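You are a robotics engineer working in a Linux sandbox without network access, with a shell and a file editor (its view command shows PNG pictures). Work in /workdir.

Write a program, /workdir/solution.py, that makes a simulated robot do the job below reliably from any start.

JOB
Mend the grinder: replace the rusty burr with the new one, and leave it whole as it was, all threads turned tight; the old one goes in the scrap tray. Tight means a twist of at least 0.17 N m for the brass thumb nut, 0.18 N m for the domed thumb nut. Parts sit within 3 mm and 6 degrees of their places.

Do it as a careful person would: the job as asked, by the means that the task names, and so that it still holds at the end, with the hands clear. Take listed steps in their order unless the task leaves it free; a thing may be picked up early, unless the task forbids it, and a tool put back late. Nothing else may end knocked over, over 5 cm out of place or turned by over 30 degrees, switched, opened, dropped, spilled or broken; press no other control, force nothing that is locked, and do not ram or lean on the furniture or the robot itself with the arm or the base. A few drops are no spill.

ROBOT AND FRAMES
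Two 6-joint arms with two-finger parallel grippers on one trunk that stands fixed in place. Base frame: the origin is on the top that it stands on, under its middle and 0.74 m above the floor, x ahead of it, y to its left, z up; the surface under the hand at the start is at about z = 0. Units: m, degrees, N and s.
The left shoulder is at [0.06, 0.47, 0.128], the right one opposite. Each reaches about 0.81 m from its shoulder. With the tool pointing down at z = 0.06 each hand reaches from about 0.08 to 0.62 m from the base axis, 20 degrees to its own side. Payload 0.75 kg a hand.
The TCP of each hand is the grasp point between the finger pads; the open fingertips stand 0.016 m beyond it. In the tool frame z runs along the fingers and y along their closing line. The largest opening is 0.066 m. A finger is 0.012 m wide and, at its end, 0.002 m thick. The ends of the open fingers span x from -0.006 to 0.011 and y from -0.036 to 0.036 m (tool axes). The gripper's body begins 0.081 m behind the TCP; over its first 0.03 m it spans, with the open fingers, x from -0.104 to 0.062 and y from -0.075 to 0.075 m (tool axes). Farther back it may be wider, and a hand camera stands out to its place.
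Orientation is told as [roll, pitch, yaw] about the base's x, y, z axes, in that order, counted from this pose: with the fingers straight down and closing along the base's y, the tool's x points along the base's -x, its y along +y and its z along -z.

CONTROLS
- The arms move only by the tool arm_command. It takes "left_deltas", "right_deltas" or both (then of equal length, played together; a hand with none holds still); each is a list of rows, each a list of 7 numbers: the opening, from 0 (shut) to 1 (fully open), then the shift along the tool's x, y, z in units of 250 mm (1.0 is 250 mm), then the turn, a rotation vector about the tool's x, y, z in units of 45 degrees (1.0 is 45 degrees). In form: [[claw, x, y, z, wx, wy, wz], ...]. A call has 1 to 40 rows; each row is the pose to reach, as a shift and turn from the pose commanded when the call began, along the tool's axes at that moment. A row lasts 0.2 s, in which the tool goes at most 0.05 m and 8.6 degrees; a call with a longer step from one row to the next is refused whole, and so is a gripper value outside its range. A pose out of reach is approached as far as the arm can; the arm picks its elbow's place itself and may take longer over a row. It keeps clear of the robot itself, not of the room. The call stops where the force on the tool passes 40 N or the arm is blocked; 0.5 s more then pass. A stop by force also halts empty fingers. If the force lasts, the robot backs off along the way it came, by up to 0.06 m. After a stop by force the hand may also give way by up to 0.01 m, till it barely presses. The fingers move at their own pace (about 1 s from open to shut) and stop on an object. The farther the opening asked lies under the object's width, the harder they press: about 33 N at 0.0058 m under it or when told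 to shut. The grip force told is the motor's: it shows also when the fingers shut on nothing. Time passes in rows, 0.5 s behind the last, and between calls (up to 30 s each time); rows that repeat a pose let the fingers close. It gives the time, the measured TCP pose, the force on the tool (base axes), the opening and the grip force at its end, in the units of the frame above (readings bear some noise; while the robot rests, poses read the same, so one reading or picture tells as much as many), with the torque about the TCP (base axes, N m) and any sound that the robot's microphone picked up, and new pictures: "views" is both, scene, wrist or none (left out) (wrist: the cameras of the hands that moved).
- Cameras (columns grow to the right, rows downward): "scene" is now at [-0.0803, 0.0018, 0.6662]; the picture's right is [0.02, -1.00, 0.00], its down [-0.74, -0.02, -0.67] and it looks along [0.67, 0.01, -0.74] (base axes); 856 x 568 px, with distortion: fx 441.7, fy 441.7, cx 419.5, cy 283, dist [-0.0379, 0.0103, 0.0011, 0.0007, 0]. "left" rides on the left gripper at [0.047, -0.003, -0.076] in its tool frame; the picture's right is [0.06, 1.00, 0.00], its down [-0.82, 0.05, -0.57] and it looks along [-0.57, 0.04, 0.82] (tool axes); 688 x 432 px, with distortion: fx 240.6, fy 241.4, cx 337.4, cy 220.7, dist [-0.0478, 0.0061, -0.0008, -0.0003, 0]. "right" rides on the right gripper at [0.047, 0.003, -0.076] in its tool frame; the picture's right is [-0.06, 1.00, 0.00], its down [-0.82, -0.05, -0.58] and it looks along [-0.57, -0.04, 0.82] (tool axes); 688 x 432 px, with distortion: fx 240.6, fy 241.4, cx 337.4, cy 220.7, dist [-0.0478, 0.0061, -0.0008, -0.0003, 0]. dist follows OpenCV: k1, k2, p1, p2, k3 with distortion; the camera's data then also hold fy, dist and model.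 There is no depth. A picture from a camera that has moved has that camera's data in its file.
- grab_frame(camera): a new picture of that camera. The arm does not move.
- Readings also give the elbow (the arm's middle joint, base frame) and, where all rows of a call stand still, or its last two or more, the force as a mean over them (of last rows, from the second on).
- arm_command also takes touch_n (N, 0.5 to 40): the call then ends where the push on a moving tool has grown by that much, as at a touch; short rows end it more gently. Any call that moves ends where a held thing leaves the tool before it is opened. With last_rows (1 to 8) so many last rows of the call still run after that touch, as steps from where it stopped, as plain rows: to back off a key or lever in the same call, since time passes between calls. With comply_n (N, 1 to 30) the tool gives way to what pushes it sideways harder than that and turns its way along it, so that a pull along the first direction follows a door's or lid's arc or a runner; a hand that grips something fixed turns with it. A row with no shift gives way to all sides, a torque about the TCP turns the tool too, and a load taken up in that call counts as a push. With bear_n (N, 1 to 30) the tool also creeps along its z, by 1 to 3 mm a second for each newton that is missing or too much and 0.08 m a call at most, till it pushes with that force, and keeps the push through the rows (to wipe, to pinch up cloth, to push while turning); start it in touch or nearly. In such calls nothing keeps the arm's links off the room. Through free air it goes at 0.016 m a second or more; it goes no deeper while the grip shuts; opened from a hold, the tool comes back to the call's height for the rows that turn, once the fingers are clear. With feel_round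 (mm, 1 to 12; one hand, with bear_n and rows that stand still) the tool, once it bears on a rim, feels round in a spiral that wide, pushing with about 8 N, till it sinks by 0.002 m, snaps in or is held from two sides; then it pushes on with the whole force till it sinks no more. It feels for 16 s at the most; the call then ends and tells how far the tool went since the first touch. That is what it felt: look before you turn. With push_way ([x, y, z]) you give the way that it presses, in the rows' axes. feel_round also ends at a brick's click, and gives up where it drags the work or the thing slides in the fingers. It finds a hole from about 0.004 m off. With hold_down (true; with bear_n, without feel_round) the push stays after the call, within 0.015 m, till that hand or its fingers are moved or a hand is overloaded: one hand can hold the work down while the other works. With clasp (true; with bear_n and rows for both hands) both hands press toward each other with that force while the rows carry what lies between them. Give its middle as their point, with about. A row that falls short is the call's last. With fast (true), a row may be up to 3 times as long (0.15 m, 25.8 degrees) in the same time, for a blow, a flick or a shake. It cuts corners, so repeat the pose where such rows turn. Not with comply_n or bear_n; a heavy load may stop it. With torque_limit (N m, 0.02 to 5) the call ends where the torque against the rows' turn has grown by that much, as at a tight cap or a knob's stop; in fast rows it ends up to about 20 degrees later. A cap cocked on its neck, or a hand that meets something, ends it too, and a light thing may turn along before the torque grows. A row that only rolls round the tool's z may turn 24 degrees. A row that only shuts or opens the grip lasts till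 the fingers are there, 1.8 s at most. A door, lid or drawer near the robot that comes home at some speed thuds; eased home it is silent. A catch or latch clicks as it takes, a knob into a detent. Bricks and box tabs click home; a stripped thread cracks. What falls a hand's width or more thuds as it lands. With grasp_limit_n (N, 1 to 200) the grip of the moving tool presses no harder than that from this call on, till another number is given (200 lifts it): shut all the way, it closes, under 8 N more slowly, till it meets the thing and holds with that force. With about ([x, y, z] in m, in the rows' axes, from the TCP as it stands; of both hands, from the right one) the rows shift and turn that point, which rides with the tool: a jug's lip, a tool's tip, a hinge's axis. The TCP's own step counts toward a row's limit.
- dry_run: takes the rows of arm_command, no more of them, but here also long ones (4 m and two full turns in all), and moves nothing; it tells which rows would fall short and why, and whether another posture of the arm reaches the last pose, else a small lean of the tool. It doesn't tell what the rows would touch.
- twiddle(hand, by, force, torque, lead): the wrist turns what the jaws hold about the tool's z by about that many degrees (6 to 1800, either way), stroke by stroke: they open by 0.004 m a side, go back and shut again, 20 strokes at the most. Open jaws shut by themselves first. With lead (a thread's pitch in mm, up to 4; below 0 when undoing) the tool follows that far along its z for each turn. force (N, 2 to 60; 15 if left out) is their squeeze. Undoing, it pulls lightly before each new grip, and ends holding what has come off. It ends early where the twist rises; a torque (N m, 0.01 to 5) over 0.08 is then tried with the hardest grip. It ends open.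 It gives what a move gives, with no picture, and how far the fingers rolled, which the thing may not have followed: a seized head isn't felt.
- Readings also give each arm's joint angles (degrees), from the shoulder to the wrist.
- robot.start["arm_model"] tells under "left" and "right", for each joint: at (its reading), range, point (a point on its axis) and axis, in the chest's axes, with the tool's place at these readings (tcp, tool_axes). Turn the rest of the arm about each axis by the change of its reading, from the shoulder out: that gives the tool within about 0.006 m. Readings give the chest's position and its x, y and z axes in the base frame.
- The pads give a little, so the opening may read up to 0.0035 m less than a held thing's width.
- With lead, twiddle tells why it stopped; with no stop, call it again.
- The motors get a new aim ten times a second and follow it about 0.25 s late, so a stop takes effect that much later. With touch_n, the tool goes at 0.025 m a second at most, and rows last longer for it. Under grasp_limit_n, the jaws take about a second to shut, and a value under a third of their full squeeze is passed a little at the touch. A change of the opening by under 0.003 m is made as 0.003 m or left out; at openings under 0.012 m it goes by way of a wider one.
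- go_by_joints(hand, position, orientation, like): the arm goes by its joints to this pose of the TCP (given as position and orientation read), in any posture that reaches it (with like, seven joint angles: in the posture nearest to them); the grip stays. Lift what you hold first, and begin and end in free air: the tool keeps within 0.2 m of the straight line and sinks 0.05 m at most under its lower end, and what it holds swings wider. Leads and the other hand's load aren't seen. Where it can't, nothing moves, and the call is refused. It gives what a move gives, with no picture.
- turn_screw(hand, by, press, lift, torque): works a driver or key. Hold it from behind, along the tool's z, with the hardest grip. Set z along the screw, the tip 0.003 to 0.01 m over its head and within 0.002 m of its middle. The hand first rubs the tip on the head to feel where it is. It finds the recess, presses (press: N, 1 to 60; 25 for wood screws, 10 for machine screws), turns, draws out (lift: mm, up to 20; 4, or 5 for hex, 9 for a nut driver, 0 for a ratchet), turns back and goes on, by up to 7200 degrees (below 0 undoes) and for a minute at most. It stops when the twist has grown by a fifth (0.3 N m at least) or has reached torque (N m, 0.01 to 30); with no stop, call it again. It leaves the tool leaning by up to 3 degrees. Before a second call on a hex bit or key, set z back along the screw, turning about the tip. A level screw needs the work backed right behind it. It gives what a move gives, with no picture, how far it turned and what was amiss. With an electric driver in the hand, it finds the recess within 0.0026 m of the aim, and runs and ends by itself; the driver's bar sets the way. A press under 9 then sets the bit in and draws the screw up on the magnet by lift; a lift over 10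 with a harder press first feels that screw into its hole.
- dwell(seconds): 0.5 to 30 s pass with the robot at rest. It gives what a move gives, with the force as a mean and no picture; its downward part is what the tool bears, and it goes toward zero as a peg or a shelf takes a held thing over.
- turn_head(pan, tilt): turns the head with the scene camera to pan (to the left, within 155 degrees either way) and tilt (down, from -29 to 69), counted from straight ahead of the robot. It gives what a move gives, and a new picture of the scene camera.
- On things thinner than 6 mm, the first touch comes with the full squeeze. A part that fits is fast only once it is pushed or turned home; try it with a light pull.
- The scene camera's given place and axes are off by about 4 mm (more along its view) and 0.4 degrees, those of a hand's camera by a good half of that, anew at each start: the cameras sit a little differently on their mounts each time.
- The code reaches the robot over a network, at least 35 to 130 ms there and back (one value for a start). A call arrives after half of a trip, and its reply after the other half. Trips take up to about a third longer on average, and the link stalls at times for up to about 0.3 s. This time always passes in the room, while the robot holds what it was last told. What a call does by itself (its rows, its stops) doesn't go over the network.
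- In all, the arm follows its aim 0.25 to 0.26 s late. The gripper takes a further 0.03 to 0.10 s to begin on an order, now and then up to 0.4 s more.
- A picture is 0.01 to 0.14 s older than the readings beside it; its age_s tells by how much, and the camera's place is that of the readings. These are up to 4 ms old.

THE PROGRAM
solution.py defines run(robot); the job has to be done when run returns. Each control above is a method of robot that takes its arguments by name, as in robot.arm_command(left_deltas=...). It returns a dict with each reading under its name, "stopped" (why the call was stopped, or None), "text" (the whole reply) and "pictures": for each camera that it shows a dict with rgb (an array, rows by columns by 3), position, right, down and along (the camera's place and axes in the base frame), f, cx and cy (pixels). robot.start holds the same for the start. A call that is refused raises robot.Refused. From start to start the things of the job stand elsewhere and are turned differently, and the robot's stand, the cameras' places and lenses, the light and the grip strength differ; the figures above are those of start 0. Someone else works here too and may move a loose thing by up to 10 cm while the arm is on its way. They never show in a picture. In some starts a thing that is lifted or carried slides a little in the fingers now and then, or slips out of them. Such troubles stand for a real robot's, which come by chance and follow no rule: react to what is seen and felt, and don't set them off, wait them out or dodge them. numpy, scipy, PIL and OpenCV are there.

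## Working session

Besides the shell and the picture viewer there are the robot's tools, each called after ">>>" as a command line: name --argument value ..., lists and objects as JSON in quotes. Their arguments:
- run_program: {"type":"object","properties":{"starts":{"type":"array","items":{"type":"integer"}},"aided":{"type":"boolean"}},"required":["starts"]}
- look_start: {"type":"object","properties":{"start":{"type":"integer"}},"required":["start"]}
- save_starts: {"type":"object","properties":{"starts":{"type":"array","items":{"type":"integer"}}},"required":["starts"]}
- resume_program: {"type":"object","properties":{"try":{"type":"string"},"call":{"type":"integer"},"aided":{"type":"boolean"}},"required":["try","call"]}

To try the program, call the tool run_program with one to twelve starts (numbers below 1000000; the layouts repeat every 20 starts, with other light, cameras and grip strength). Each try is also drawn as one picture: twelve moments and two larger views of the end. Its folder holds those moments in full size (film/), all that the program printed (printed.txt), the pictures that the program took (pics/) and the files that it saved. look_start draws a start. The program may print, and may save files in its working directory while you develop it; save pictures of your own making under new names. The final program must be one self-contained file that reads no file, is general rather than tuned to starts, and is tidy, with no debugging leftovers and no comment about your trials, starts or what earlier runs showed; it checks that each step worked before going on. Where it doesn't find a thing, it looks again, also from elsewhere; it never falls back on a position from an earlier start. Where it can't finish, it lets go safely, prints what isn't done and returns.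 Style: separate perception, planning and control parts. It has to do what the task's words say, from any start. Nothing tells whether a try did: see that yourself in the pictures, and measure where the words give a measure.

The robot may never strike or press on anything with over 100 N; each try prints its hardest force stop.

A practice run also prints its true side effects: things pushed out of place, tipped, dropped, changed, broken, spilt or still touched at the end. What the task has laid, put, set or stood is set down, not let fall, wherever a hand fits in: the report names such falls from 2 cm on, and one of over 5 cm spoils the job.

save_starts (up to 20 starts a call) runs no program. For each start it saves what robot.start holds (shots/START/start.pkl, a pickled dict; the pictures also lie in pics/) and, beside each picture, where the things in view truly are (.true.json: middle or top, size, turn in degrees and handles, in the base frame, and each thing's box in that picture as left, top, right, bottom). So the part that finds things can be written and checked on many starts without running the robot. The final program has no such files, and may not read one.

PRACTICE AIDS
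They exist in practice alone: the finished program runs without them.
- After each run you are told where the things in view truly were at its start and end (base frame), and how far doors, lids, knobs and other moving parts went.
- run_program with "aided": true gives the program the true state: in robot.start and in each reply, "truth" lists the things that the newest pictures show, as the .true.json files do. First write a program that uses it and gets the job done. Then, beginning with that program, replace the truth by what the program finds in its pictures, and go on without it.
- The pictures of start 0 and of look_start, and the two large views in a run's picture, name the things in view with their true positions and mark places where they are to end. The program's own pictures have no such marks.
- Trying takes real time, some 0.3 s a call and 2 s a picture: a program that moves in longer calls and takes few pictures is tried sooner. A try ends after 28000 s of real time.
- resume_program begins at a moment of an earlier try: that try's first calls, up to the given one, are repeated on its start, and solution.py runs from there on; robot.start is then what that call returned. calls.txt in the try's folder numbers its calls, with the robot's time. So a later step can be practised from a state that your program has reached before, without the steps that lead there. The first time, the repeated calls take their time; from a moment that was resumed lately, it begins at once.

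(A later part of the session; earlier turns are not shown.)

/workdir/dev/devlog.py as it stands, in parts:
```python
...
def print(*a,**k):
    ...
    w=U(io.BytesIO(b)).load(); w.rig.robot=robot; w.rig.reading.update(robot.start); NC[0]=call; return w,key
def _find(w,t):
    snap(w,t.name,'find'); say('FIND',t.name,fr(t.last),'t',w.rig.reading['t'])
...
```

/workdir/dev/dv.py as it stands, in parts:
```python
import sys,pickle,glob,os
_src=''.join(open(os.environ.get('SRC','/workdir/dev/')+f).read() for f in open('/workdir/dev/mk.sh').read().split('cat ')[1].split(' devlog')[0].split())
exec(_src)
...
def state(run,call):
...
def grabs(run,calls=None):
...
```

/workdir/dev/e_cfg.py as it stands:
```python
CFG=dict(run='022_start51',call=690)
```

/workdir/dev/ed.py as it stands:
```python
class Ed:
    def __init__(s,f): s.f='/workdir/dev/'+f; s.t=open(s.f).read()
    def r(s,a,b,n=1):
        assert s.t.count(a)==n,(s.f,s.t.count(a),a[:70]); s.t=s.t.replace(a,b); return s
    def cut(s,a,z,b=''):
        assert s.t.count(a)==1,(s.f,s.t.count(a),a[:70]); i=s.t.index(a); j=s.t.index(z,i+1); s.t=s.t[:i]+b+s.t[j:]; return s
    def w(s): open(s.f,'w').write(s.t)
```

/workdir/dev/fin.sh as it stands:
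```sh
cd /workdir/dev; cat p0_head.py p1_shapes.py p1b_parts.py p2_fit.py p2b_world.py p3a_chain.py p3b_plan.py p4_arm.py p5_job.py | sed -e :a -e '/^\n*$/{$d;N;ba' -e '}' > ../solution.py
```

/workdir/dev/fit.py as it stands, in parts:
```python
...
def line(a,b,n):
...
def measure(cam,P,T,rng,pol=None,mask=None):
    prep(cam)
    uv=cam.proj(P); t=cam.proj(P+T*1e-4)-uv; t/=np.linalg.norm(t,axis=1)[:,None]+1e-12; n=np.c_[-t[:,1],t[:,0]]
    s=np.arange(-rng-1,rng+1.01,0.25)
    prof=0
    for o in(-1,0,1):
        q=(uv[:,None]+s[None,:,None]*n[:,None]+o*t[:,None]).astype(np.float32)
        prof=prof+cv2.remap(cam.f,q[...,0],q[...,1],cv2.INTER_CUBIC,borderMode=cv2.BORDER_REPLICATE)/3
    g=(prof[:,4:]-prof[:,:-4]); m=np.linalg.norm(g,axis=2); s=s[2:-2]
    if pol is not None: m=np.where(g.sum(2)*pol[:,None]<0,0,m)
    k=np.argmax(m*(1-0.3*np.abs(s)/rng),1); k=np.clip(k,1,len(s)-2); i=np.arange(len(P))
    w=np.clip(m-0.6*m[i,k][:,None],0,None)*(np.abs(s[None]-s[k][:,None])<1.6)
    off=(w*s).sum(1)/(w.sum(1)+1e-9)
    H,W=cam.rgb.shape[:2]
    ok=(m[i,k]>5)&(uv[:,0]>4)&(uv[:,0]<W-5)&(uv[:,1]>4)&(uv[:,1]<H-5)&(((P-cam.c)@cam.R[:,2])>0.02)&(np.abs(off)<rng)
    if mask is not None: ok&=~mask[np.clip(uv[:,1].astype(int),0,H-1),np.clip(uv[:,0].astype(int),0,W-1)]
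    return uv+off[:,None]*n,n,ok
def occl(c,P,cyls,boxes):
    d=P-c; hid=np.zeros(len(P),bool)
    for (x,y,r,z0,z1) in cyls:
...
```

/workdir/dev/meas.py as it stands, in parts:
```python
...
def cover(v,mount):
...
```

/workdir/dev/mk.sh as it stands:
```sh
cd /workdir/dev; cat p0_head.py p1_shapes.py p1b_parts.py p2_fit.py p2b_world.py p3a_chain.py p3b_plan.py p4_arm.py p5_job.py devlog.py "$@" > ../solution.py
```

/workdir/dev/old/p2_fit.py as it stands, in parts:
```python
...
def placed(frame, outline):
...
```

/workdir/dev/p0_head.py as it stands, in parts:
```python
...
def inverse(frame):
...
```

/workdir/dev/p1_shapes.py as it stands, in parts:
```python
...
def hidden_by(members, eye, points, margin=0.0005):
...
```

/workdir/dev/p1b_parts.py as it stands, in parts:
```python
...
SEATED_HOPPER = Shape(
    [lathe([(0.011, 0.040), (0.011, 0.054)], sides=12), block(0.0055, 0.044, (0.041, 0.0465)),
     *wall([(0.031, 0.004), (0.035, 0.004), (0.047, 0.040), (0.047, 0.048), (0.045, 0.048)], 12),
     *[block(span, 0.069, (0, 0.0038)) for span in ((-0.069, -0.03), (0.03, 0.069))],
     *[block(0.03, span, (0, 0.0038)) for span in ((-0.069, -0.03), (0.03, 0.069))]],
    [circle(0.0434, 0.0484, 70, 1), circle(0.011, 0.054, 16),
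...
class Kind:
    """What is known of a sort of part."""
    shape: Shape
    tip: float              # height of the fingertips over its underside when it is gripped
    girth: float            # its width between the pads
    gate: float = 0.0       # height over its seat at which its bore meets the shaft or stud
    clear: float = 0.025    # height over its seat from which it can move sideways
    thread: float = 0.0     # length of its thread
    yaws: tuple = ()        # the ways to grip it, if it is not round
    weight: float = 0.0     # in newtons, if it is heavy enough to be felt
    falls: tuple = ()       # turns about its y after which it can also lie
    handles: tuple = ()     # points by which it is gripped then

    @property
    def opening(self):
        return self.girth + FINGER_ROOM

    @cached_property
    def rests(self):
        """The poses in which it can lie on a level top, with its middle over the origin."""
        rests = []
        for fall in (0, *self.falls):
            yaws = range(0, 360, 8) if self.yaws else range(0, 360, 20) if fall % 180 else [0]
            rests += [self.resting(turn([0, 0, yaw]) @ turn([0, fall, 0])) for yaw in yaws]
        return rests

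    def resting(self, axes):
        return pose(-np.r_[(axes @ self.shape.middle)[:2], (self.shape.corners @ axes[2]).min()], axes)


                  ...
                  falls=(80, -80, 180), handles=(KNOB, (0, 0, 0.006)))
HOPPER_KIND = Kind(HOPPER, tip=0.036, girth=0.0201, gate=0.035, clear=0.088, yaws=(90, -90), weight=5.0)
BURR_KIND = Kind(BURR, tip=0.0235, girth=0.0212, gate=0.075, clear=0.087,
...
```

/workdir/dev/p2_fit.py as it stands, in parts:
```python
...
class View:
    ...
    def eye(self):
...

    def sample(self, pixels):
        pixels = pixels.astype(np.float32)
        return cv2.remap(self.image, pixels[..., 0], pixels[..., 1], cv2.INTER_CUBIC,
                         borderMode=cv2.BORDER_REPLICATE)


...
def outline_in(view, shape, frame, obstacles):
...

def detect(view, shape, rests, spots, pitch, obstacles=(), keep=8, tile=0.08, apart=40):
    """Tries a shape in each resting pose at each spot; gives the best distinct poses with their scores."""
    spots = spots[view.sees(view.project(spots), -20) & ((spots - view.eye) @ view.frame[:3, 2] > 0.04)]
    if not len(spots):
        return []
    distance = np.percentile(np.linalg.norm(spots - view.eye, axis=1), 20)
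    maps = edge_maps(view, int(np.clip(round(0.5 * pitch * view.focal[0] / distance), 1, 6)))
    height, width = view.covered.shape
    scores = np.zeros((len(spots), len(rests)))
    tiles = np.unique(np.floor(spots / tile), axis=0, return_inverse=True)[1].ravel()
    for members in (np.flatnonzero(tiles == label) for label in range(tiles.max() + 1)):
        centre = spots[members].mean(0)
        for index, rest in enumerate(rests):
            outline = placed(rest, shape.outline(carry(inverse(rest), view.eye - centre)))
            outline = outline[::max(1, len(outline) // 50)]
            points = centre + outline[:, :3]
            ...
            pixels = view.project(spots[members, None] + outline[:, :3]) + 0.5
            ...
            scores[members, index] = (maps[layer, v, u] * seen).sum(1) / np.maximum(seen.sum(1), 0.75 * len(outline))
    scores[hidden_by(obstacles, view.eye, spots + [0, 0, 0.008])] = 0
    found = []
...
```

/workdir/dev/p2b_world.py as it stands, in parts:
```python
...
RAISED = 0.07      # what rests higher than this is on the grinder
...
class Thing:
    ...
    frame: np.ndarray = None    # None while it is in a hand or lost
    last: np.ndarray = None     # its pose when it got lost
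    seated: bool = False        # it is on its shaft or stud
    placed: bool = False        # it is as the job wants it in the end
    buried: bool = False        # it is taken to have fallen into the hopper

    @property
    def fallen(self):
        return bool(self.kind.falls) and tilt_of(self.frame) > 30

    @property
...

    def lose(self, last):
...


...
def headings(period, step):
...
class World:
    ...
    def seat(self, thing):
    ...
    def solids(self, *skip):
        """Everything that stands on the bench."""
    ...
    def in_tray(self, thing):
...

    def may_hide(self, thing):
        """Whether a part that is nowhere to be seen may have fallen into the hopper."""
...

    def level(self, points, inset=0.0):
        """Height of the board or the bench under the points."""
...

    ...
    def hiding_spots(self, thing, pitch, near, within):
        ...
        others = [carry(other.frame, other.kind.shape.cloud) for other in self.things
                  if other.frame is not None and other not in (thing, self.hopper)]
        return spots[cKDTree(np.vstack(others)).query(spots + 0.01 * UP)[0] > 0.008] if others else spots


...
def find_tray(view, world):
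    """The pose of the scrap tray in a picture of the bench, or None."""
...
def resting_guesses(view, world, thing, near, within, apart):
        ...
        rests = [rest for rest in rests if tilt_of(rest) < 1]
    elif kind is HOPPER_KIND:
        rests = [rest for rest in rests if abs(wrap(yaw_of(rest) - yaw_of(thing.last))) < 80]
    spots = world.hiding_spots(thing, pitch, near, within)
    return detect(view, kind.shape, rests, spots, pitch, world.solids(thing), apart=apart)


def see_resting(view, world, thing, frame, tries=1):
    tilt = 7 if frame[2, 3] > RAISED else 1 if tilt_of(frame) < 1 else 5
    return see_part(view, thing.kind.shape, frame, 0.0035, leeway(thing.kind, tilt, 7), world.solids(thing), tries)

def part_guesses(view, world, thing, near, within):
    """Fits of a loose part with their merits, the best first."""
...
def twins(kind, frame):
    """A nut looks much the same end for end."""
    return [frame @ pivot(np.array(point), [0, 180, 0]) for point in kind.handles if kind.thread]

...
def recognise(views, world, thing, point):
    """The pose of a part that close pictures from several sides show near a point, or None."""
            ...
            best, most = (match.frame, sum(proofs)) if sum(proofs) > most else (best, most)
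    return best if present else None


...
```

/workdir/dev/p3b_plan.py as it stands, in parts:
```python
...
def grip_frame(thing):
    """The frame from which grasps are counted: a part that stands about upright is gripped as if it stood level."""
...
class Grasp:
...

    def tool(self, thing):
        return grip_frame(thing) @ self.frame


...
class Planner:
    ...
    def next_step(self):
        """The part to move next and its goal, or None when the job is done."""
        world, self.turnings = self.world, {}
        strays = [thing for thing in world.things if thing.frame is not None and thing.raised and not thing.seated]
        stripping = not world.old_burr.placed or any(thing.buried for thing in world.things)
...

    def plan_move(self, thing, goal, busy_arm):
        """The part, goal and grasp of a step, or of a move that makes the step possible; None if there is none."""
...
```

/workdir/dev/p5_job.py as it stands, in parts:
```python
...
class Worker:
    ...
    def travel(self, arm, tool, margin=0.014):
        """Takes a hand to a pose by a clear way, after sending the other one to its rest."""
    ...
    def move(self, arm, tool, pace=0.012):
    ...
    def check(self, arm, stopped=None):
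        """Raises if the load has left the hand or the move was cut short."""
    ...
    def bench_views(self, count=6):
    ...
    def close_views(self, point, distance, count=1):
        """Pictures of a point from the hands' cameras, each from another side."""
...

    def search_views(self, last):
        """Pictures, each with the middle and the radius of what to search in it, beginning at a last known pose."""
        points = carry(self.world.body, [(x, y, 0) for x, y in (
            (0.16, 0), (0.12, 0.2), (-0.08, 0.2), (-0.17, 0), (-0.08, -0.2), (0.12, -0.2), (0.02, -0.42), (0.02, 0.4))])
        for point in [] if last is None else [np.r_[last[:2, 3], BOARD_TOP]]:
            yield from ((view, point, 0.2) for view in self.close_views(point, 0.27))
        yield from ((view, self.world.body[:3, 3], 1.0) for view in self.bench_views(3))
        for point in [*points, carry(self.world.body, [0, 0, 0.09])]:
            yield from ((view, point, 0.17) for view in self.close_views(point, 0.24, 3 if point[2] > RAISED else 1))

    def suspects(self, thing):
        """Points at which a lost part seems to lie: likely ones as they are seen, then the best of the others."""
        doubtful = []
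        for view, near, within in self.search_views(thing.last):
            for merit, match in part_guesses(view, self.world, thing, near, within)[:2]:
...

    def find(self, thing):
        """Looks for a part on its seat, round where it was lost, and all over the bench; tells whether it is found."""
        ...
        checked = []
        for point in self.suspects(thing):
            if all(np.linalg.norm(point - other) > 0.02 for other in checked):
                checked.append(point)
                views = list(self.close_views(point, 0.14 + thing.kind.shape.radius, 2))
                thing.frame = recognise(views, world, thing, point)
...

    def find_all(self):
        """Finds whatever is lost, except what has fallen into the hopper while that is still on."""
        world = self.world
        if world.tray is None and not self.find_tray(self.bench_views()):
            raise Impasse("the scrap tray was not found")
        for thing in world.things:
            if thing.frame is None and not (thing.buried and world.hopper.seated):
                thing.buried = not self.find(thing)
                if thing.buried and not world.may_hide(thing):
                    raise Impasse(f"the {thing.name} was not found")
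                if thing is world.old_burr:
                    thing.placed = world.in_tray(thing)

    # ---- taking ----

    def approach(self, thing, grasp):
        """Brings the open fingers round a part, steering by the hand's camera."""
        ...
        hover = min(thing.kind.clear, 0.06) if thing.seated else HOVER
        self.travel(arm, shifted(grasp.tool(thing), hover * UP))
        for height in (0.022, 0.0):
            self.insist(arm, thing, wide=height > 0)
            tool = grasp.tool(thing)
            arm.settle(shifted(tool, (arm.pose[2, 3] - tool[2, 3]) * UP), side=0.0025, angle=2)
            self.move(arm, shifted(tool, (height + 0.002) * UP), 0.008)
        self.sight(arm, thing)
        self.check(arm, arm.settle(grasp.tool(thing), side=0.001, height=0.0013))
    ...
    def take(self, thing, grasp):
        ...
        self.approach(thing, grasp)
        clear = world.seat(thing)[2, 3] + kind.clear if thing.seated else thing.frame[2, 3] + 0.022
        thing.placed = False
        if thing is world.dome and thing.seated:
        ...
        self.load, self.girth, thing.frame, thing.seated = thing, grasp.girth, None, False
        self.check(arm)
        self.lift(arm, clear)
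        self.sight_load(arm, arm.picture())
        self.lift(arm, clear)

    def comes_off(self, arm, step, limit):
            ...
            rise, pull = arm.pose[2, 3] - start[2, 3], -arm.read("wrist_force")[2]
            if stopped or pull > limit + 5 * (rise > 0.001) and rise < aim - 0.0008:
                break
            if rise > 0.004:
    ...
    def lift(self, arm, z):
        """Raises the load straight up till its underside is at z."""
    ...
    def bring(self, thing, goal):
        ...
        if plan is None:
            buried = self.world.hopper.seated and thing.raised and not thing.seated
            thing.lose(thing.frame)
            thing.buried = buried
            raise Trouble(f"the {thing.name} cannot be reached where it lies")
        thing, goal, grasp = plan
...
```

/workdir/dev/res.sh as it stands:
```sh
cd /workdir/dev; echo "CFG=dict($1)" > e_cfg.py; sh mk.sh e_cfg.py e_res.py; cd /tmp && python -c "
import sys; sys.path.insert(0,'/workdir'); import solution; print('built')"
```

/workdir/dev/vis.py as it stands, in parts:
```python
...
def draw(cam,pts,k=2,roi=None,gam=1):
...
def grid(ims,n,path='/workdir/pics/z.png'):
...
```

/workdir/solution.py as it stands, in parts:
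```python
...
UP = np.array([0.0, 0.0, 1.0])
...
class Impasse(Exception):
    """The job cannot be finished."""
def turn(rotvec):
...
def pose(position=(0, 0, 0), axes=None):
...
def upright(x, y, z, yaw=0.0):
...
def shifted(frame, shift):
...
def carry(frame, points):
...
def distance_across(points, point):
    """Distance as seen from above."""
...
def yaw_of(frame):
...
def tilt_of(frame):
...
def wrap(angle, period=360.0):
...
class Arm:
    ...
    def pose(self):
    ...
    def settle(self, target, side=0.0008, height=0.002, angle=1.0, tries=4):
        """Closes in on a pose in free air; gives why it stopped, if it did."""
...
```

```bash
cd /workdir/dev; mkdir -p old22; cp p[0-5]*.py old22/; cat > /tmp/e.py <<'E'
import sys; sys.path.insert(0,'/workdir/dev')
from ed import Ed
Ed('p1b_parts.py').r('''yaws=(90, -90), weight=5.0)''','''yaws=(90, -90), weight=5.0,
                   falls=(10, 20, 30, 40, 50))''').r("after which it can also lie","after which it can also lie or lean").w()
Ed('p2b_world.py').r('''    last: np.ndarray = None     # its pose when it got lost
''','''    last: np.ndarray = None     # its pose when it got lost, till it is in a hand again
''').r('''    buried: bool = False        # it is taken to have fallen into the hopper

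    @property
    def fallen(self):
        return bool(self.kind.falls) and tilt_of(self.frame) > 30
''','''    cover: "Thing" = None       # the part that has to come off before it can be seen or reached

    @property
    def buried(self):
        return self.frame is None and self.cover is not None and self.cover.seated

    @property
    def astray(self):
        return self.frame is not None and self.last is not None and not self.seated and not self.placed

    @property
    def fallen(self):
        return bool(self.kind.handles) and tilt_of(self.frame) > 30
''').cut('    def may_hide(self, thing):','    def level(','''    def cover_of(self, thing):
        """The part on the grinder that a lost part may have fallen into or against, or None."""
        lost_over_it = thing.last is not None and distance_across(thing.last[:3, 3], self.body[:3, 3]) < 0.1
        covers = (self.hopper, self.old_burr, self.new_burr) if lost_over_it or thing.cover else ()
        return next((cover for cover in covers if cover.seated and thing is not self.hopper), None)

''').r('''                  if other.frame is not None and other not in (thing, self.hopper)]
''','''                  if other.frame is not None and other is not thing and self.hopper not in (other, thing)]
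''').r('''    elif kind is HOPPER_KIND:
        rests = [rest for rest in rests if abs(wrap(yaw_of(rest) - yaw_of(thing.last))) < 80]
''','').r('''    """A nut looks much the same end for end."""
''','''    """Poses that look much the same: a nut's end for end, and the hopper's after a quarter turn."""
    if kind is HOPPER_KIND:
        return [frame @ upright(0, 0, 0, 90)]
''').r('''    return best if present else None
''','''    if present and thing is world.hopper:
        return min((best @ half for half in headings(360, 180)), key=lambda frame: -frame[:3, 0] @ thing.last[:3, 0])
    return best if present else None
''').w()
Ed('p2_fit.py').r("spots + [0, 0, 0.008])] = 0","spots + max(0.008, shape.radius / 3) * UP)] = 0").w()
Ed('p3b_plan.py').r('''    def tool(self, thing):
        return grip_frame(thing) @ self.frame
''','''    def tool(self, thing, height=0.0):
        """The tool's pose at a height on the steepest way in that keeps the part between the fingers."""
        tool = grip_frame(thing) @ self.frame
        way = UP - tool[2, 1] * tool[:3, 1]
        return shifted(tool, height * way / way[2])
''').cut('        strays = [thing for','    def plan_move(','''        strays = [thing for thing in world.things if thing.astray]
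        covers = [thing.cover for thing in world.things if thing.buried]
        stripped = [thing for thing in world.stack if thing.seated and (covers or not world.old_burr.placed)]
        steps = [(thing, "aside") for thing in [thing for thing in strays if thing.raised] + stripped + covers]
        steps += [(thing, "seat") for thing in (world.old_burr, world.new_burr, *world.stack[::-1]) if not thing.placed]
        handy = (thing for thing in strays if not steps[0][0].astray and self.plan_move(thing, "aside", None))
        thing, goal = next(chain(((thing, "aside") for thing in handy), steps), (None, None))
        return thing and (thing, "tray" if thing is world.old_burr else goal)

''').r('''"""The part to move next and its goal, or None when the job is done."""''','''"""The part to move next and its goal, or None when the job is done. What has strayed is fetched first."""''').w()
Ed('p5_job.py').r('''    def search_views(self, last):
        """Pictures, each with the middle and the radius of what to search in it, beginning at a last known pose."""
''','''    def search_views(self, last, zoom):
        """Pictures, each with the middle and the radius of what to search in it, beginning at a last known pose."""
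''').r("self.close_views(point, 0.27))","self.close_views(point, 0.27 / zoom))").r('''            yield from ((view, point, 0.17) for view in self.close_views(point, 0.24, 3 if point[2] > RAISED else 1))
''','''            views = self.close_views(point, 0.24 / zoom, 3 if point[2] > RAISED else 1)
            yield from ((view, point, 0.17) for view in views)
''').r("def suspects(self, thing):","def suspects(self, thing, zoom):").r("self.search_views(thing.last):","self.search_views(thing.last, zoom):").r("def find(self, thing):","def find(self, thing, zoom):").r("self.suspects(thing):","self.suspects(thing, zoom):").r("0.14 + thing.kind.shape.radius, 2)","0.14 / zoom + thing.kind.shape.radius, 2)").cut('    def find_all(self):','    # ---- taking','''    def find_all(self):
        """Finds whatever is lost, the larger parts first, except what may lie under a part that is still on."""
        world = self.world
        if world.tray is None and not self.find_tray(self.bench_views()):
            raise Impasse("the scrap tray was not found")
        for thing in sorted(world.things, key=lambda thing: -thing.kind.shape.radius):
            for zoom in (1, 1.3, 0.85, 1.15):
                if thing.frame is None and not thing.buried:
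                    if self.find(thing, zoom):
                        thing.placed = thing is world.old_burr and world.in_tray(thing)
                    else:
                        thing.cover = world.cover_of(thing)
            if thing.frame is None and not thing.buried:
                raise Impasse(f"the {thing.name} was not found")

''').r("self.travel(arm, shifted(grasp.tool(thing), hover * UP))","self.travel(arm, grasp.tool(thing, hover))").r('''            tool = grasp.tool(thing)
            arm.settle(shifted(tool, (arm.pose[2, 3] - tool[2, 3]) * UP), side=0.0025, angle=2)
            self.move(arm, shifted(tool, (height + 0.002) * UP), 0.008)
''','''            arm.settle(grasp.tool(thing, arm.pose[2, 3] - grasp.tool(thing)[2, 3]), side=0.0025, angle=2)
            self.move(arm, grasp.tool(thing, height + 0.002), 0.008)
''').r('''        clear = world.seat(thing)[2, 3] + kind.clear if thing.seated else thing.frame[2, 3] + 0.022
''','''        threaded = thing.seated or thing is world.hopper and thing.raised
        clear = world.seat(thing)[2, 3] + kind.clear if threaded else thing.frame[2, 3] + 0.022
''').r('''        self.check(arm)
        self.lift(arm, clear)
''','''        self.check(arm)
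        thing.last = thing.cover = None
        self.lift(arm, clear)
''').r('''            if stopped or pull > limit + 5 * (rise > 0.001) and rise < aim - 0.0008:
''','''            drags = distance_across(arm.pose[:3, 3], start[:3, 3]) > step + rise
            if stopped or drags or pull > limit + 5 * (rise > 0.0015) and rise < aim - 0.0008:
''').r('''            buried = self.world.hopper.seated and thing.raised and not thing.seated
            thing.lose(thing.frame)
            thing.buried = buried
''','''            on_top = thing.astray and thing.raised
            thing.lose(thing.frame)
            thing.cover = self.world.cover_of(thing) if on_top else None
''').w()
Ed('devlog.py').r("def _find(w,t):","def _find(w,t,zoom):").w()
E
python /tmp/e.py; sh fin.sh; python unused.py; awk 'length>120' ../solution.py; cat > t56.py <<'E'
from dv import *
import time
run=eval(sys.argv[1]); c=int(sys.argv[2]); w=state(run,c); W=w.world; th=[t for t in W.things if t.name.startswith(sys.argv[3])][0]
def fr(F): return None if F is None else (np.round(carry(F,th.kind.shape.middle)*1e3).astype(int).tolist(),round(tilt_of(F)),round(yaw_of(F)))
V=grabs(run,range(c,c+int(sys.argv[4]))); best=None
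for v in V:
    t=time.time(); G=part_guesses(v,W,th,th.last[:3,3],.2); print(v.i,'%.0fs'%(time.time()-t),[('%.2f %.2f/%d'%(m,f.share,f.count),fr(f.frame)) for m,f in G[:2]]); v.m=G[0] if G else (0,None)
V.sort(key=lambda v:-v.m[0]); t=time.time(); F=recognise(V[:2],W,th,carry(V[0].m[1].frame,th.kind.shape.middle)); print(fr(F),time.time()-t)
E
export OMP_NUM_THREADS=1 OPENBLAS_NUM_THREADS=1; grep "FIND hopper" ../runs/025_start{1,7}/trace.txt
```

```text
local outline {'eye'}
undefined set()
../runs/025_start1/trace.txt:344 FIND hopper ([347, -70, 199], 2, 1) t 619.8
../runs/025_start7/trace.txt:485 FIND hopper ([402, 151, 203], 1, -2) t 752.9
```

```bash
cd /workdir/dev; export OMP_NUM_THREADS=1 OPENBLAS_NUM_THREADS=1; (python t56.py "(25,1)" 344 hop 28 > /tmp/a.txt 2>&1 &  python t56.py "(25,7)" 485 hop 18 > /tmp/b.txt 2>&1; wait); cat /tmp/a.txt /tmp/b.txt
```

```text
347 8s [('0.74 0.52/53', ([496, -18, 82], 50, 0)), ('0.72 0.60/96', ([497, 52, 82], 50, 0))]
353 6s [('0.77 0.66/94', ([547, -50, 73], 47, -6)), ('0.76 0.67/103', ([547, -79, 73], 47, -6))]
355 3s [('0.61 0.54/33', ([305, 109, 80], 51, -87)), ('0.60 0.63/43', ([341, 105, 80], 50, -94))]
357 8s [('0.91 0.76/121', ([539, -65, 56], 31, -8)), ('0.90 0.78/122', ([539, -38, 57], 31, -7))]
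359 4s [('0.65 0.71/30', ([227, -15, 170], 51, -62)), ('0.60 0.50/19', ([242, 20, 169], 52, -8))]
362 8s [('0.78 0.77/55', ([255, 78, 160], 30, 88)), ('0.71 0.64/49', ([291, 77, 160], 30, 87))]
364 6s [('0.87 0.65/122', ([356, -139, 61], 20, -89)), ('0.72 0.50/65', ([504, -178, 81], 53, 1))]
366 3s [('0.52 0.66/29', ([346, -228, 83], 47, 83)), ('0.41 0.44/29', ([260, -233, 85], 47, 96))]
369 1s [('0.62 1.00/20', ([354, 132, 74], 38, -101)), ('0.61 1.00/14', ([333, 128, 85], 47, -103))]
371 9s [('0.85 0.72/104', ([496, -109, 81], 51, 0)), ('0.85 0.69/106', ([497, -130, 81], 51, 0))]
([536, -40, 58], 31, 7) 10.586950540542603
488 8s [('0.93 0.80/113', ([542, 103, 66], 48, -8)), ('0.90 0.81/167', ([434, 146, 79], 40, 4))]
494 5s [('0.93 0.76/89', ([544, 108, 67], 50, -1)), ('0.87 0.73/80', ([543, 131, 68], 50, 0))]
496 6s [('0.91 0.70/100', ([541, 228, 68], 49, 1)), ('0.88 0.67/100', ([538, 173, 72], 49, -7))]
498 8s [('0.87 0.74/76', ([219, 156, 83], 50, -96)), ('0.73 0.48/64', ([439, 141, 76], 39, 7))]
500 3s [('0.57 0.63/32', ([224, 85, 172], 50, -22)), ('0.57 0.58/42', ([227, 102, 168], 51, -24))]
([537, 136, 73], 51, -1) 8.953478336334229
```

```bash
cd /workdir/dev; export OMP_NUM_THREADS=1 OPENBLAS_NUM_THREADS=1; python - <<'E'
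from ed import Ed
Ed('p2b_world.py').r('''    return detect(view, kind.shape, rests, spots, pitch, world.solids(thing), apart=apart)
''','''    shape = SEATED_HOPPER if kind is HOPPER_KIND else kind.shape       # its plate would suit any straight edges
    return detect(view, shape, rests, spots, pitch, world.solids(thing), apart=apart)
''').w()
E
cat >> t56.py <<'E'
grid([draw(v,[outline_in(v,th.kind.shape,v.m[1].frame,W.solids(th))],k=.75,gam=.7) for v in V[:3]],3,'/workdir/pics/z%d.png'%run[1])
E
(python t56.py "(25,1)" 344 hop 28 > /tmp/a.txt 2>&1 &  python t56.py "(25,7)" 485 hop 18 > /tmp/b.txt 2>&1; wait); cat /tmp/a.txt /tmp/b.txt; python -c "
import cv2,numpy as np
cv2.imwrite('/workdir/pics/z.png',np.vstack([cv2.imread('/workdir/pics/z%d.png'%i) for i in (1,7)]))"
```

```text
<string>:639: RuntimeWarning: invalid value encountered in divide
347 4s []
353 3s []
355 1s []
357 4s []
359 2s []
362 4s []
364 3s []
366 1s []
369 0s []
371 6s [('0.98 0.38/40', ([325, -205, 86], 42, -84)), ('0.90 0.25/42', ([406, -207, 84], 46, -81))]
None 8.702179908752441
Traceback (most recent call last):
  File "/workdir/dev/t56.py", line 9, in <module>
    grid([draw(v,[outline_in(v,th.kind.shape,v.m[1].frame,W.solids(th))],k=.75,gam=.7) for v in V[:3]],3,'/workdir/pics/z%d.png'%run[1])
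                                             ^^^^^^^^^^^^
AttributeError: 'NoneType' object has no attribute 'frame'
<string>:639: RuntimeWarning: invalid value encountered in divide
488 4s []
494 3s []
496 3s []
498 4s []
500 1s []
Traceback (most recent call last):
  File "/workdir/dev/t56.py", line 8, in <module>
    V.sort(key=lambda v:-v.m[0]); t=time.time(); F=recognise(V[:2],W,th,carry(V[0].m[1].frame,th.kind.shape.middle)); print(fr(F),time.time()-t)
                                                                              ^^^^^^^^^^^^^^^
AttributeError: 'NoneType' object has no attribute 'frame'[ WARN:0@0.005] global loadsave.cpp:275 findDecoder imread_('/workdir/pics/z1.png'): can't open/read file: check file path/integrity
[ WARN:0@0.005] global loadsave.cpp:275 findDecoder imread_('/workdir/pics/z7.png'): can't open/read file: check file path/integrity
Traceback (most recent call last):
  File "<string>", line 3, in <module>
    cv2.imwrite('/workdir/pics/z.png',np.vstack([cv2.imread('/workdir/pics/z%d.png'%i) for i in (1,7)]))
    ~~~~~~~~~~~^^^^^^^^^^^^^^^^^^^^^^^^^^^^^^^^^^^^^^^^^^^^^^^^^^^^^^^^^^^^^^^^^^^^^^^^^^^^^^^^^^^^^^^^^
cv2.error: OpenCV(4.12.0) :-1: error: (-5:Bad argument) in function 'imwrite'
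> Overload resolution failed:
>  - img data type = object is not supported
>  - Expected Ptr<cv::UMat> for argument 'img'
```

View /workdir/pics/z.png

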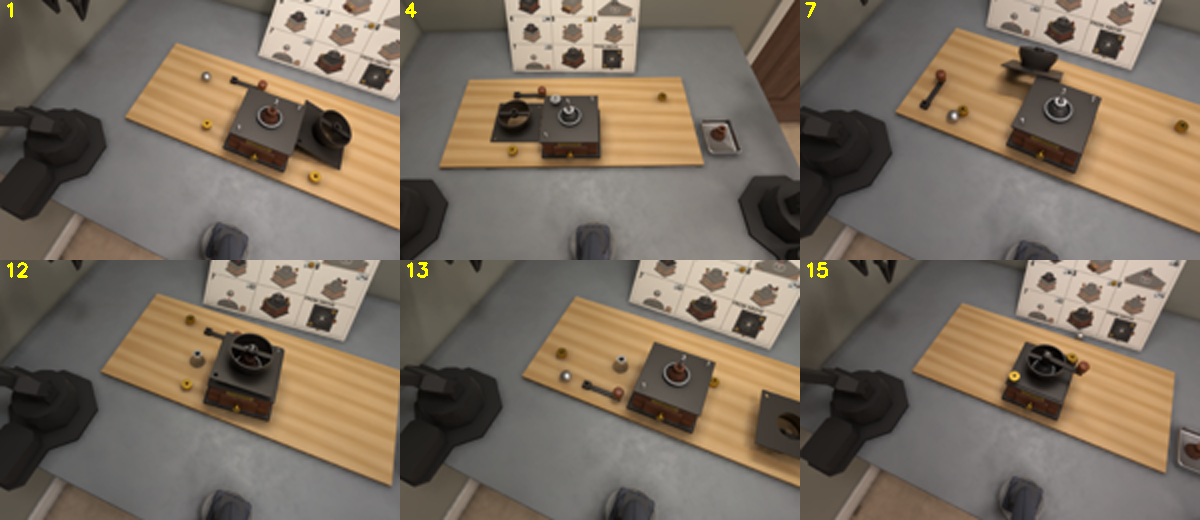

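```bash
cd /workdir/dev; export OMP_NUM_THREADS=1 OPENBLAS_NUM_THREADS=1; python - <<'E'
from ed import Ed
Ed('p2b_world.py').cut('    shape = SEATED_HOPPER if kind is HOPPER_KIND else','\n\ndef see_resting','''    mask = view.dark() if kind is HOPPER_KIND else None
    return detect(view, kind.shape, rests, spots, pitch, world.solids(thing), apart=apart, mask=mask)
''').w()
Ed('p2_fit.py').r('''    def sample(self, pixels):''','''    def dark(self):
        """Where the picture is much darker than its bright parts."""
        value = self.image.max(2)
        return value < 0.6 * np.percentile(value, 90)

    def sample(self, pixels):''').r('''keep=8, tile=0.08, apart=40):
    """Tries a shape in each resting pose at each spot; gives the best distinct poses with their scores."""
''','''keep=8, tile=0.08, apart=40, mask=None):
    """Tries a shape in each resting pose at each spot; gives the best distinct poses with their scores.

    A mask marks the pixels that have the shape's colour.
    """
''').r('''    scores[hidden_by(obstacles''','''            if mask is not None:
                u, v = ((0.85 * values + 0.15 * values.mean(1, keepdims=True)).astype(int) for values in (u, v))
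                scores[members, index] *= np.minimum(mask[v, u].mean(1) / 0.85, 1) ** 2
    scores[hidden_by(obstacles''').w()
E
(python t56.py "(25,1)" 344 hop 28 > /tmp/a.txt 2>&1 &  python t56.py "(25,7)" 485 hop 18 > /tmp/b.txt 2>&1; wait); cat /tmp/a.txt /tmp/b.txt; python -c "
import cv2,numpy as np
cv2.imwrite('/workdir/pics/z.png',np.vstack([cv2.imread('/workdir/pics/z%d.png'%i) for i in (1,7)]))"
```

```text
347 8s [('0.68 0.51/112', ([355, -139, 62], 21, -89)), ('0.52 0.50/64', ([305, -4, 137], 7, 2))]
353 6s [('0.53 0.72/18', ([311, 62, 169], 50, -103)), ('0.41 0.41/15', ([340, 6, 167], 37, -170))]
355 3s [('0.65 0.65/52', ([306, 94, 76], 42, -86)), ('0.60 0.72/36', ([342, 102, 80], 53, -88))]
357 8s [('0.68 0.55/57', ([248, 93, 71], 47, -95)), ('0.64 0.59/30', ([209, 24, 77], 40, -88))]
359 4s [('0.74 0.98/40', ([247, -15, 170], 48, -45)), ('0.55 0.72/18', ([347, -144, 70], 31, -82))]
362 8s [('0.60 0.41/66', ([358, -138, 61], 22, -92)), ('0.53 0.37/64', ([244, 56, 137], 12, 93))]
364 6s [('0.87 0.65/122', ([356, -139, 61], 20, -89)), ('0.55 0.44/65', ([370, -129, 64], 34, 8))]
366 2s [('0.51 0.66/29', ([346, -228, 83], 47, 83)), ('0.42 0.56/38', ([349, -149, 50], 14, 93))]
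369 1s [('0.57 1.00/14', ([359, 103, 79], 32, -122)), ('0.56 0.92/22', ([365, 117, 78], 35, -116))]
371 9s [('0.75 0.55/110', ([353, -139, 63], 21, -89)), ('0.52 0.35/84', ([298, 14, 137], 2, 0))]
([356, -139, 61], 20, 1) 10.028556108474731
488 7s [('0.90 0.81/167', ([434, 146, 79], 40, 4)), ('0.47 0.25/40', ([392, 107, 81], 52, -55))]
494 5s [('0.79 0.77/84', ([540, 122, 70], 50, 2)), ('0.78 0.72/107', ([435, 148, 79], 40, 4))]
496 5s [('0.70 0.61/86', ([434, 147, 79], 41, 5)), ('0.67 0.72/105', ([539, 164, 71], 49, -2))]
498 8s [('0.86 0.74/76', ([219, 156, 83], 50, -96)), ('0.74 0.60/65', ([435, 141, 80], 39, 10))]
500 3s [('0.50 0.63/27', ([270, 123, 169], 51, -80)), ('0.41 0.43/30', ([241, 110, 169], 51, -18))]
([434, 146, 79], 40, 4) 9.072219848632812
```

View /workdir/pics/z.png

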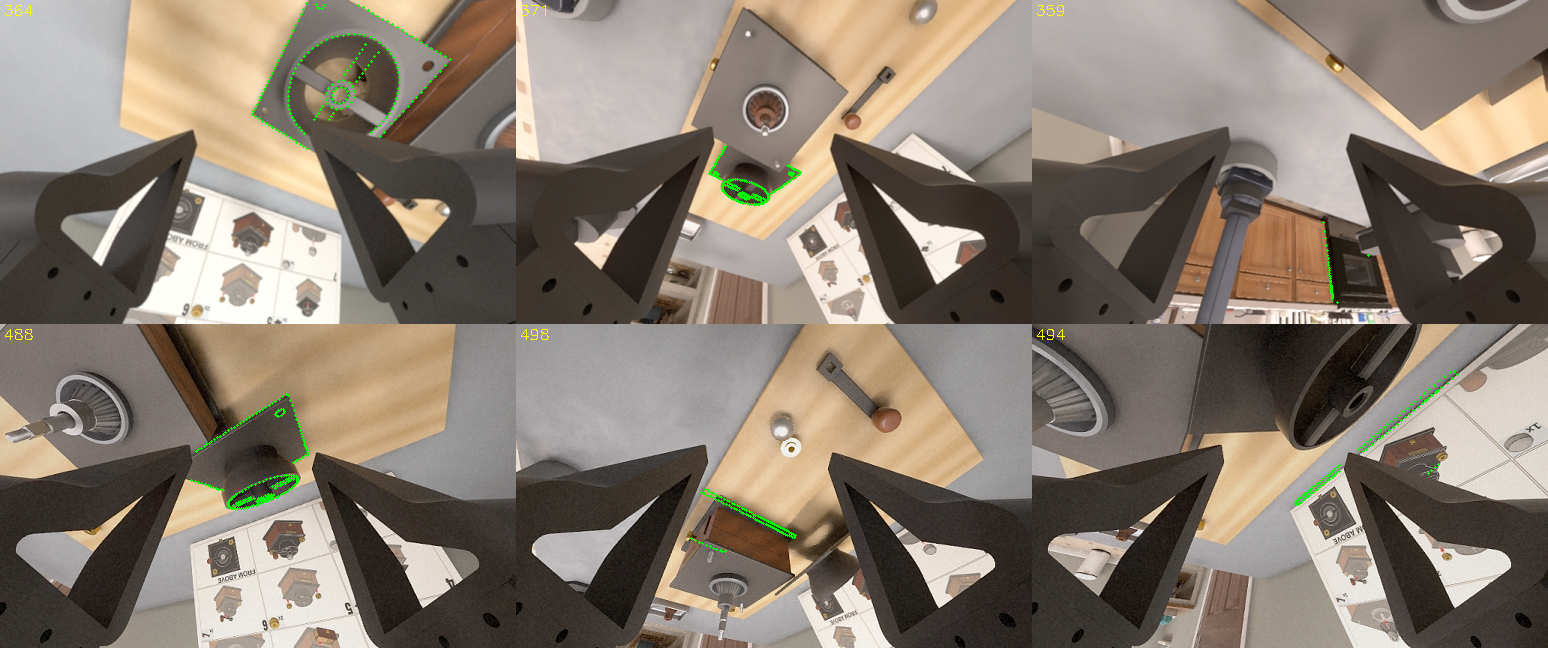

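```bash
cd /workdir/dev; export OMP_NUM_THREADS=1 OPENBLAS_NUM_THREADS=1; python - <<'E'
from ed import Ed
Ed('p2b_world.py').cut('    mask = view.dark() if','\n\ndef see_resting','''    return detect(view, kind.shape, rests, spots, pitch, world.solids(thing), apart=apart, face_on=kind is HOPPER_KIND)
''').w()
Ed('p2_fit.py').cut('    def dark(self):','    def sample(').r('apart=40, mask=None','apart=40, face_on=False').r("A mask marks the pixels that have the shape's colour.","With face_on, poses that show it from the edge are left out: a plate would then suit any straight line.").cut('            if mask is not None:','    scores[hidden_by(obstacles').r('''            outline = placed(rest, shape.outline(carry(inverse(rest), view.eye - centre)))
''','''            eye = carry(inverse(rest), view.eye - centre)
            if face_on and eye[2] < 0.3 * np.linalg.norm(eye):
                continue
            outline = placed(rest, shape.outline(eye))
''').w()
E
(python t56.py "(25,1)" 344 hop 28 > /tmp/a.txt 2>&1 &  python t56.py "(25,7)" 485 hop 18 > /tmp/b.txt 2>&1; wait); cat /tmp/a.txt /tmp/b.txt | cut -c1-62
python - <<'E'
from ed import Ed
Ed('e_res.py').r("    if not hasattr(w.planner,'turnings'): w.planner.turnings={}\n","""    if not hasattr(w.planner,'turnings'): w.planner.turnings={}
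    for t in w.world.things:
        if 'buried' in t.__dict__:
            t.cover=w.world.hopper if t.__dict__.pop('buried') else None
            if t.frame is not None and t.name not in CFG.get('astray',()): t.last=None
""").w()
E
sh res.sh "run='025_start7',call=485,key=('rear brass nut','seat'),drops=[]"
```

```text
347 7s [('0.68 0.51/112', ([355, -139, 62], 21, -89)), ('0.54 
353 5s [('0.58 0.41/73', ([476, -31, 83], 46, 1)), ('0.53 0.37
355 3s [('0.46 0.36/38', ([475, 76, 82], 46, 12)), ('0.42 0.36
357 6s [('0.64 0.48/66', ([455, 94, 56], 27, 3)), ('0.64 0.52/
359 4s [('0.78 1.00/11', ([250, 34, 169], 53, -7)), ('0.60 0.5
362 6s [('0.60 0.41/56', ([485, -34, 40], 25, 18)), ('0.60 0.4
364 5s [('0.87 0.65/122', ([356, -139, 61], 20, -89)), ('0.62 
366 2s [('0.34 0.36/29', ([337, -216, 87], 46, -149)), ('0.31 
369 1s [('0.57 1.00/20', ([337, 94, 71], 27, -141)), ('0.25 0.
371 8s [('0.75 0.55/110', ([353, -139, 63], 21, -89)), ('0.65 
([356, -139, 61], 20, 1) 7.664914131164551
488 7s [('0.90 0.81/167', ([434, 146, 79], 40, 4)), ('0.62 0.4
494 4s [('0.78 0.72/107', ([435, 148, 79], 40, 4)), ('0.59 0.4
496 5s [('0.70 0.45/71', ([466, 179, 85], 48, 1)), ('0.68 0.48
498 6s [('0.61 0.36/69', ([505, 88, 76], 48, -171)), ('0.60 0.
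500 2s [('0.37 0.39/26', ([258, 81, 127], 1, -2)), ('0.31 0.21
([435, 148, 79], 40, 5) 8.826850414276123
built
```

>>> resume_program --try "025_start7" --call 485 --aided true

```text
start 7: the program ran to its end; ended at 790 s after 11 calls; force stops 0; side effects: none; picture: runs/026_start7/film.png
truly, at the start (base frame, m): grounds drawer middle [0.271, 0.06, 0.045], turned -90.0 degrees; burr middle [0.297, 0.22, 0.03], turned 137.0 degrees; iron hopper middle [0.295, 0.06, 0.124], turned -90.0 degrees; crank middle [0.295, 0.017, 0.169], turned -90.0 degrees; brass thumb nut middle [0.238, 0.117, 0.109], turned -90.0 degrees; brass thumb nut middle [0.352, 0.003, 0.109], turned -90.0 degrees; domed thumb nut middle [0.295, 0.06, 0.173], turned -90.0 degrees; rusty burr middle [0.295, 0.06, 0.115], turned -90.0 degrees; scrap top [0.28, -0.365, 0.004], turned -90.0 degrees; coffee grinder middle [0.295, 0.06, 0.092], turned -90.0 degrees; grinder parts board middle [0.355, 0.06, 0.006], turned -90.0 degrees; scrap tray middle [0.28, -0.365, 0.011], turned -90.0 degrees
truly, at the end (base frame, m): grounds drawer middle [0.27, 0.059, 0.045], turned -91.0 degrees; burr middle [0.293, 0.058, 0.115], turned 134.0 degrees; iron hopper middle [0.431, 0.151, 0.078], turned -85.0 degrees; crank middle [0.282, 0.359, 0.03], turned 0.0 degrees; brass thumb nut middle [0.26, 0.268, 0.02], turned -55.0 degrees; brass thumb nut middle [0.423, -0.213, 0.02], turned 127.0 degrees; domed thumb nut middle [0.236, 0.281, 0.022], turned -34.0 degrees; rusty burr middle [0.288, -0.362, 0.022], turned -163.0 degrees; scrap top [0.28, -0.365, 0.004], turned -90.0 degrees; scrap tray middle [0.28, -0.365, 0.011], turned -90.0 degrees
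492 Setback: the hopper cannot be reached where it lies
496 FAILED at call 496 AttributeError("'Group' object has no attribute 'radius'")
496 cpu 21
```

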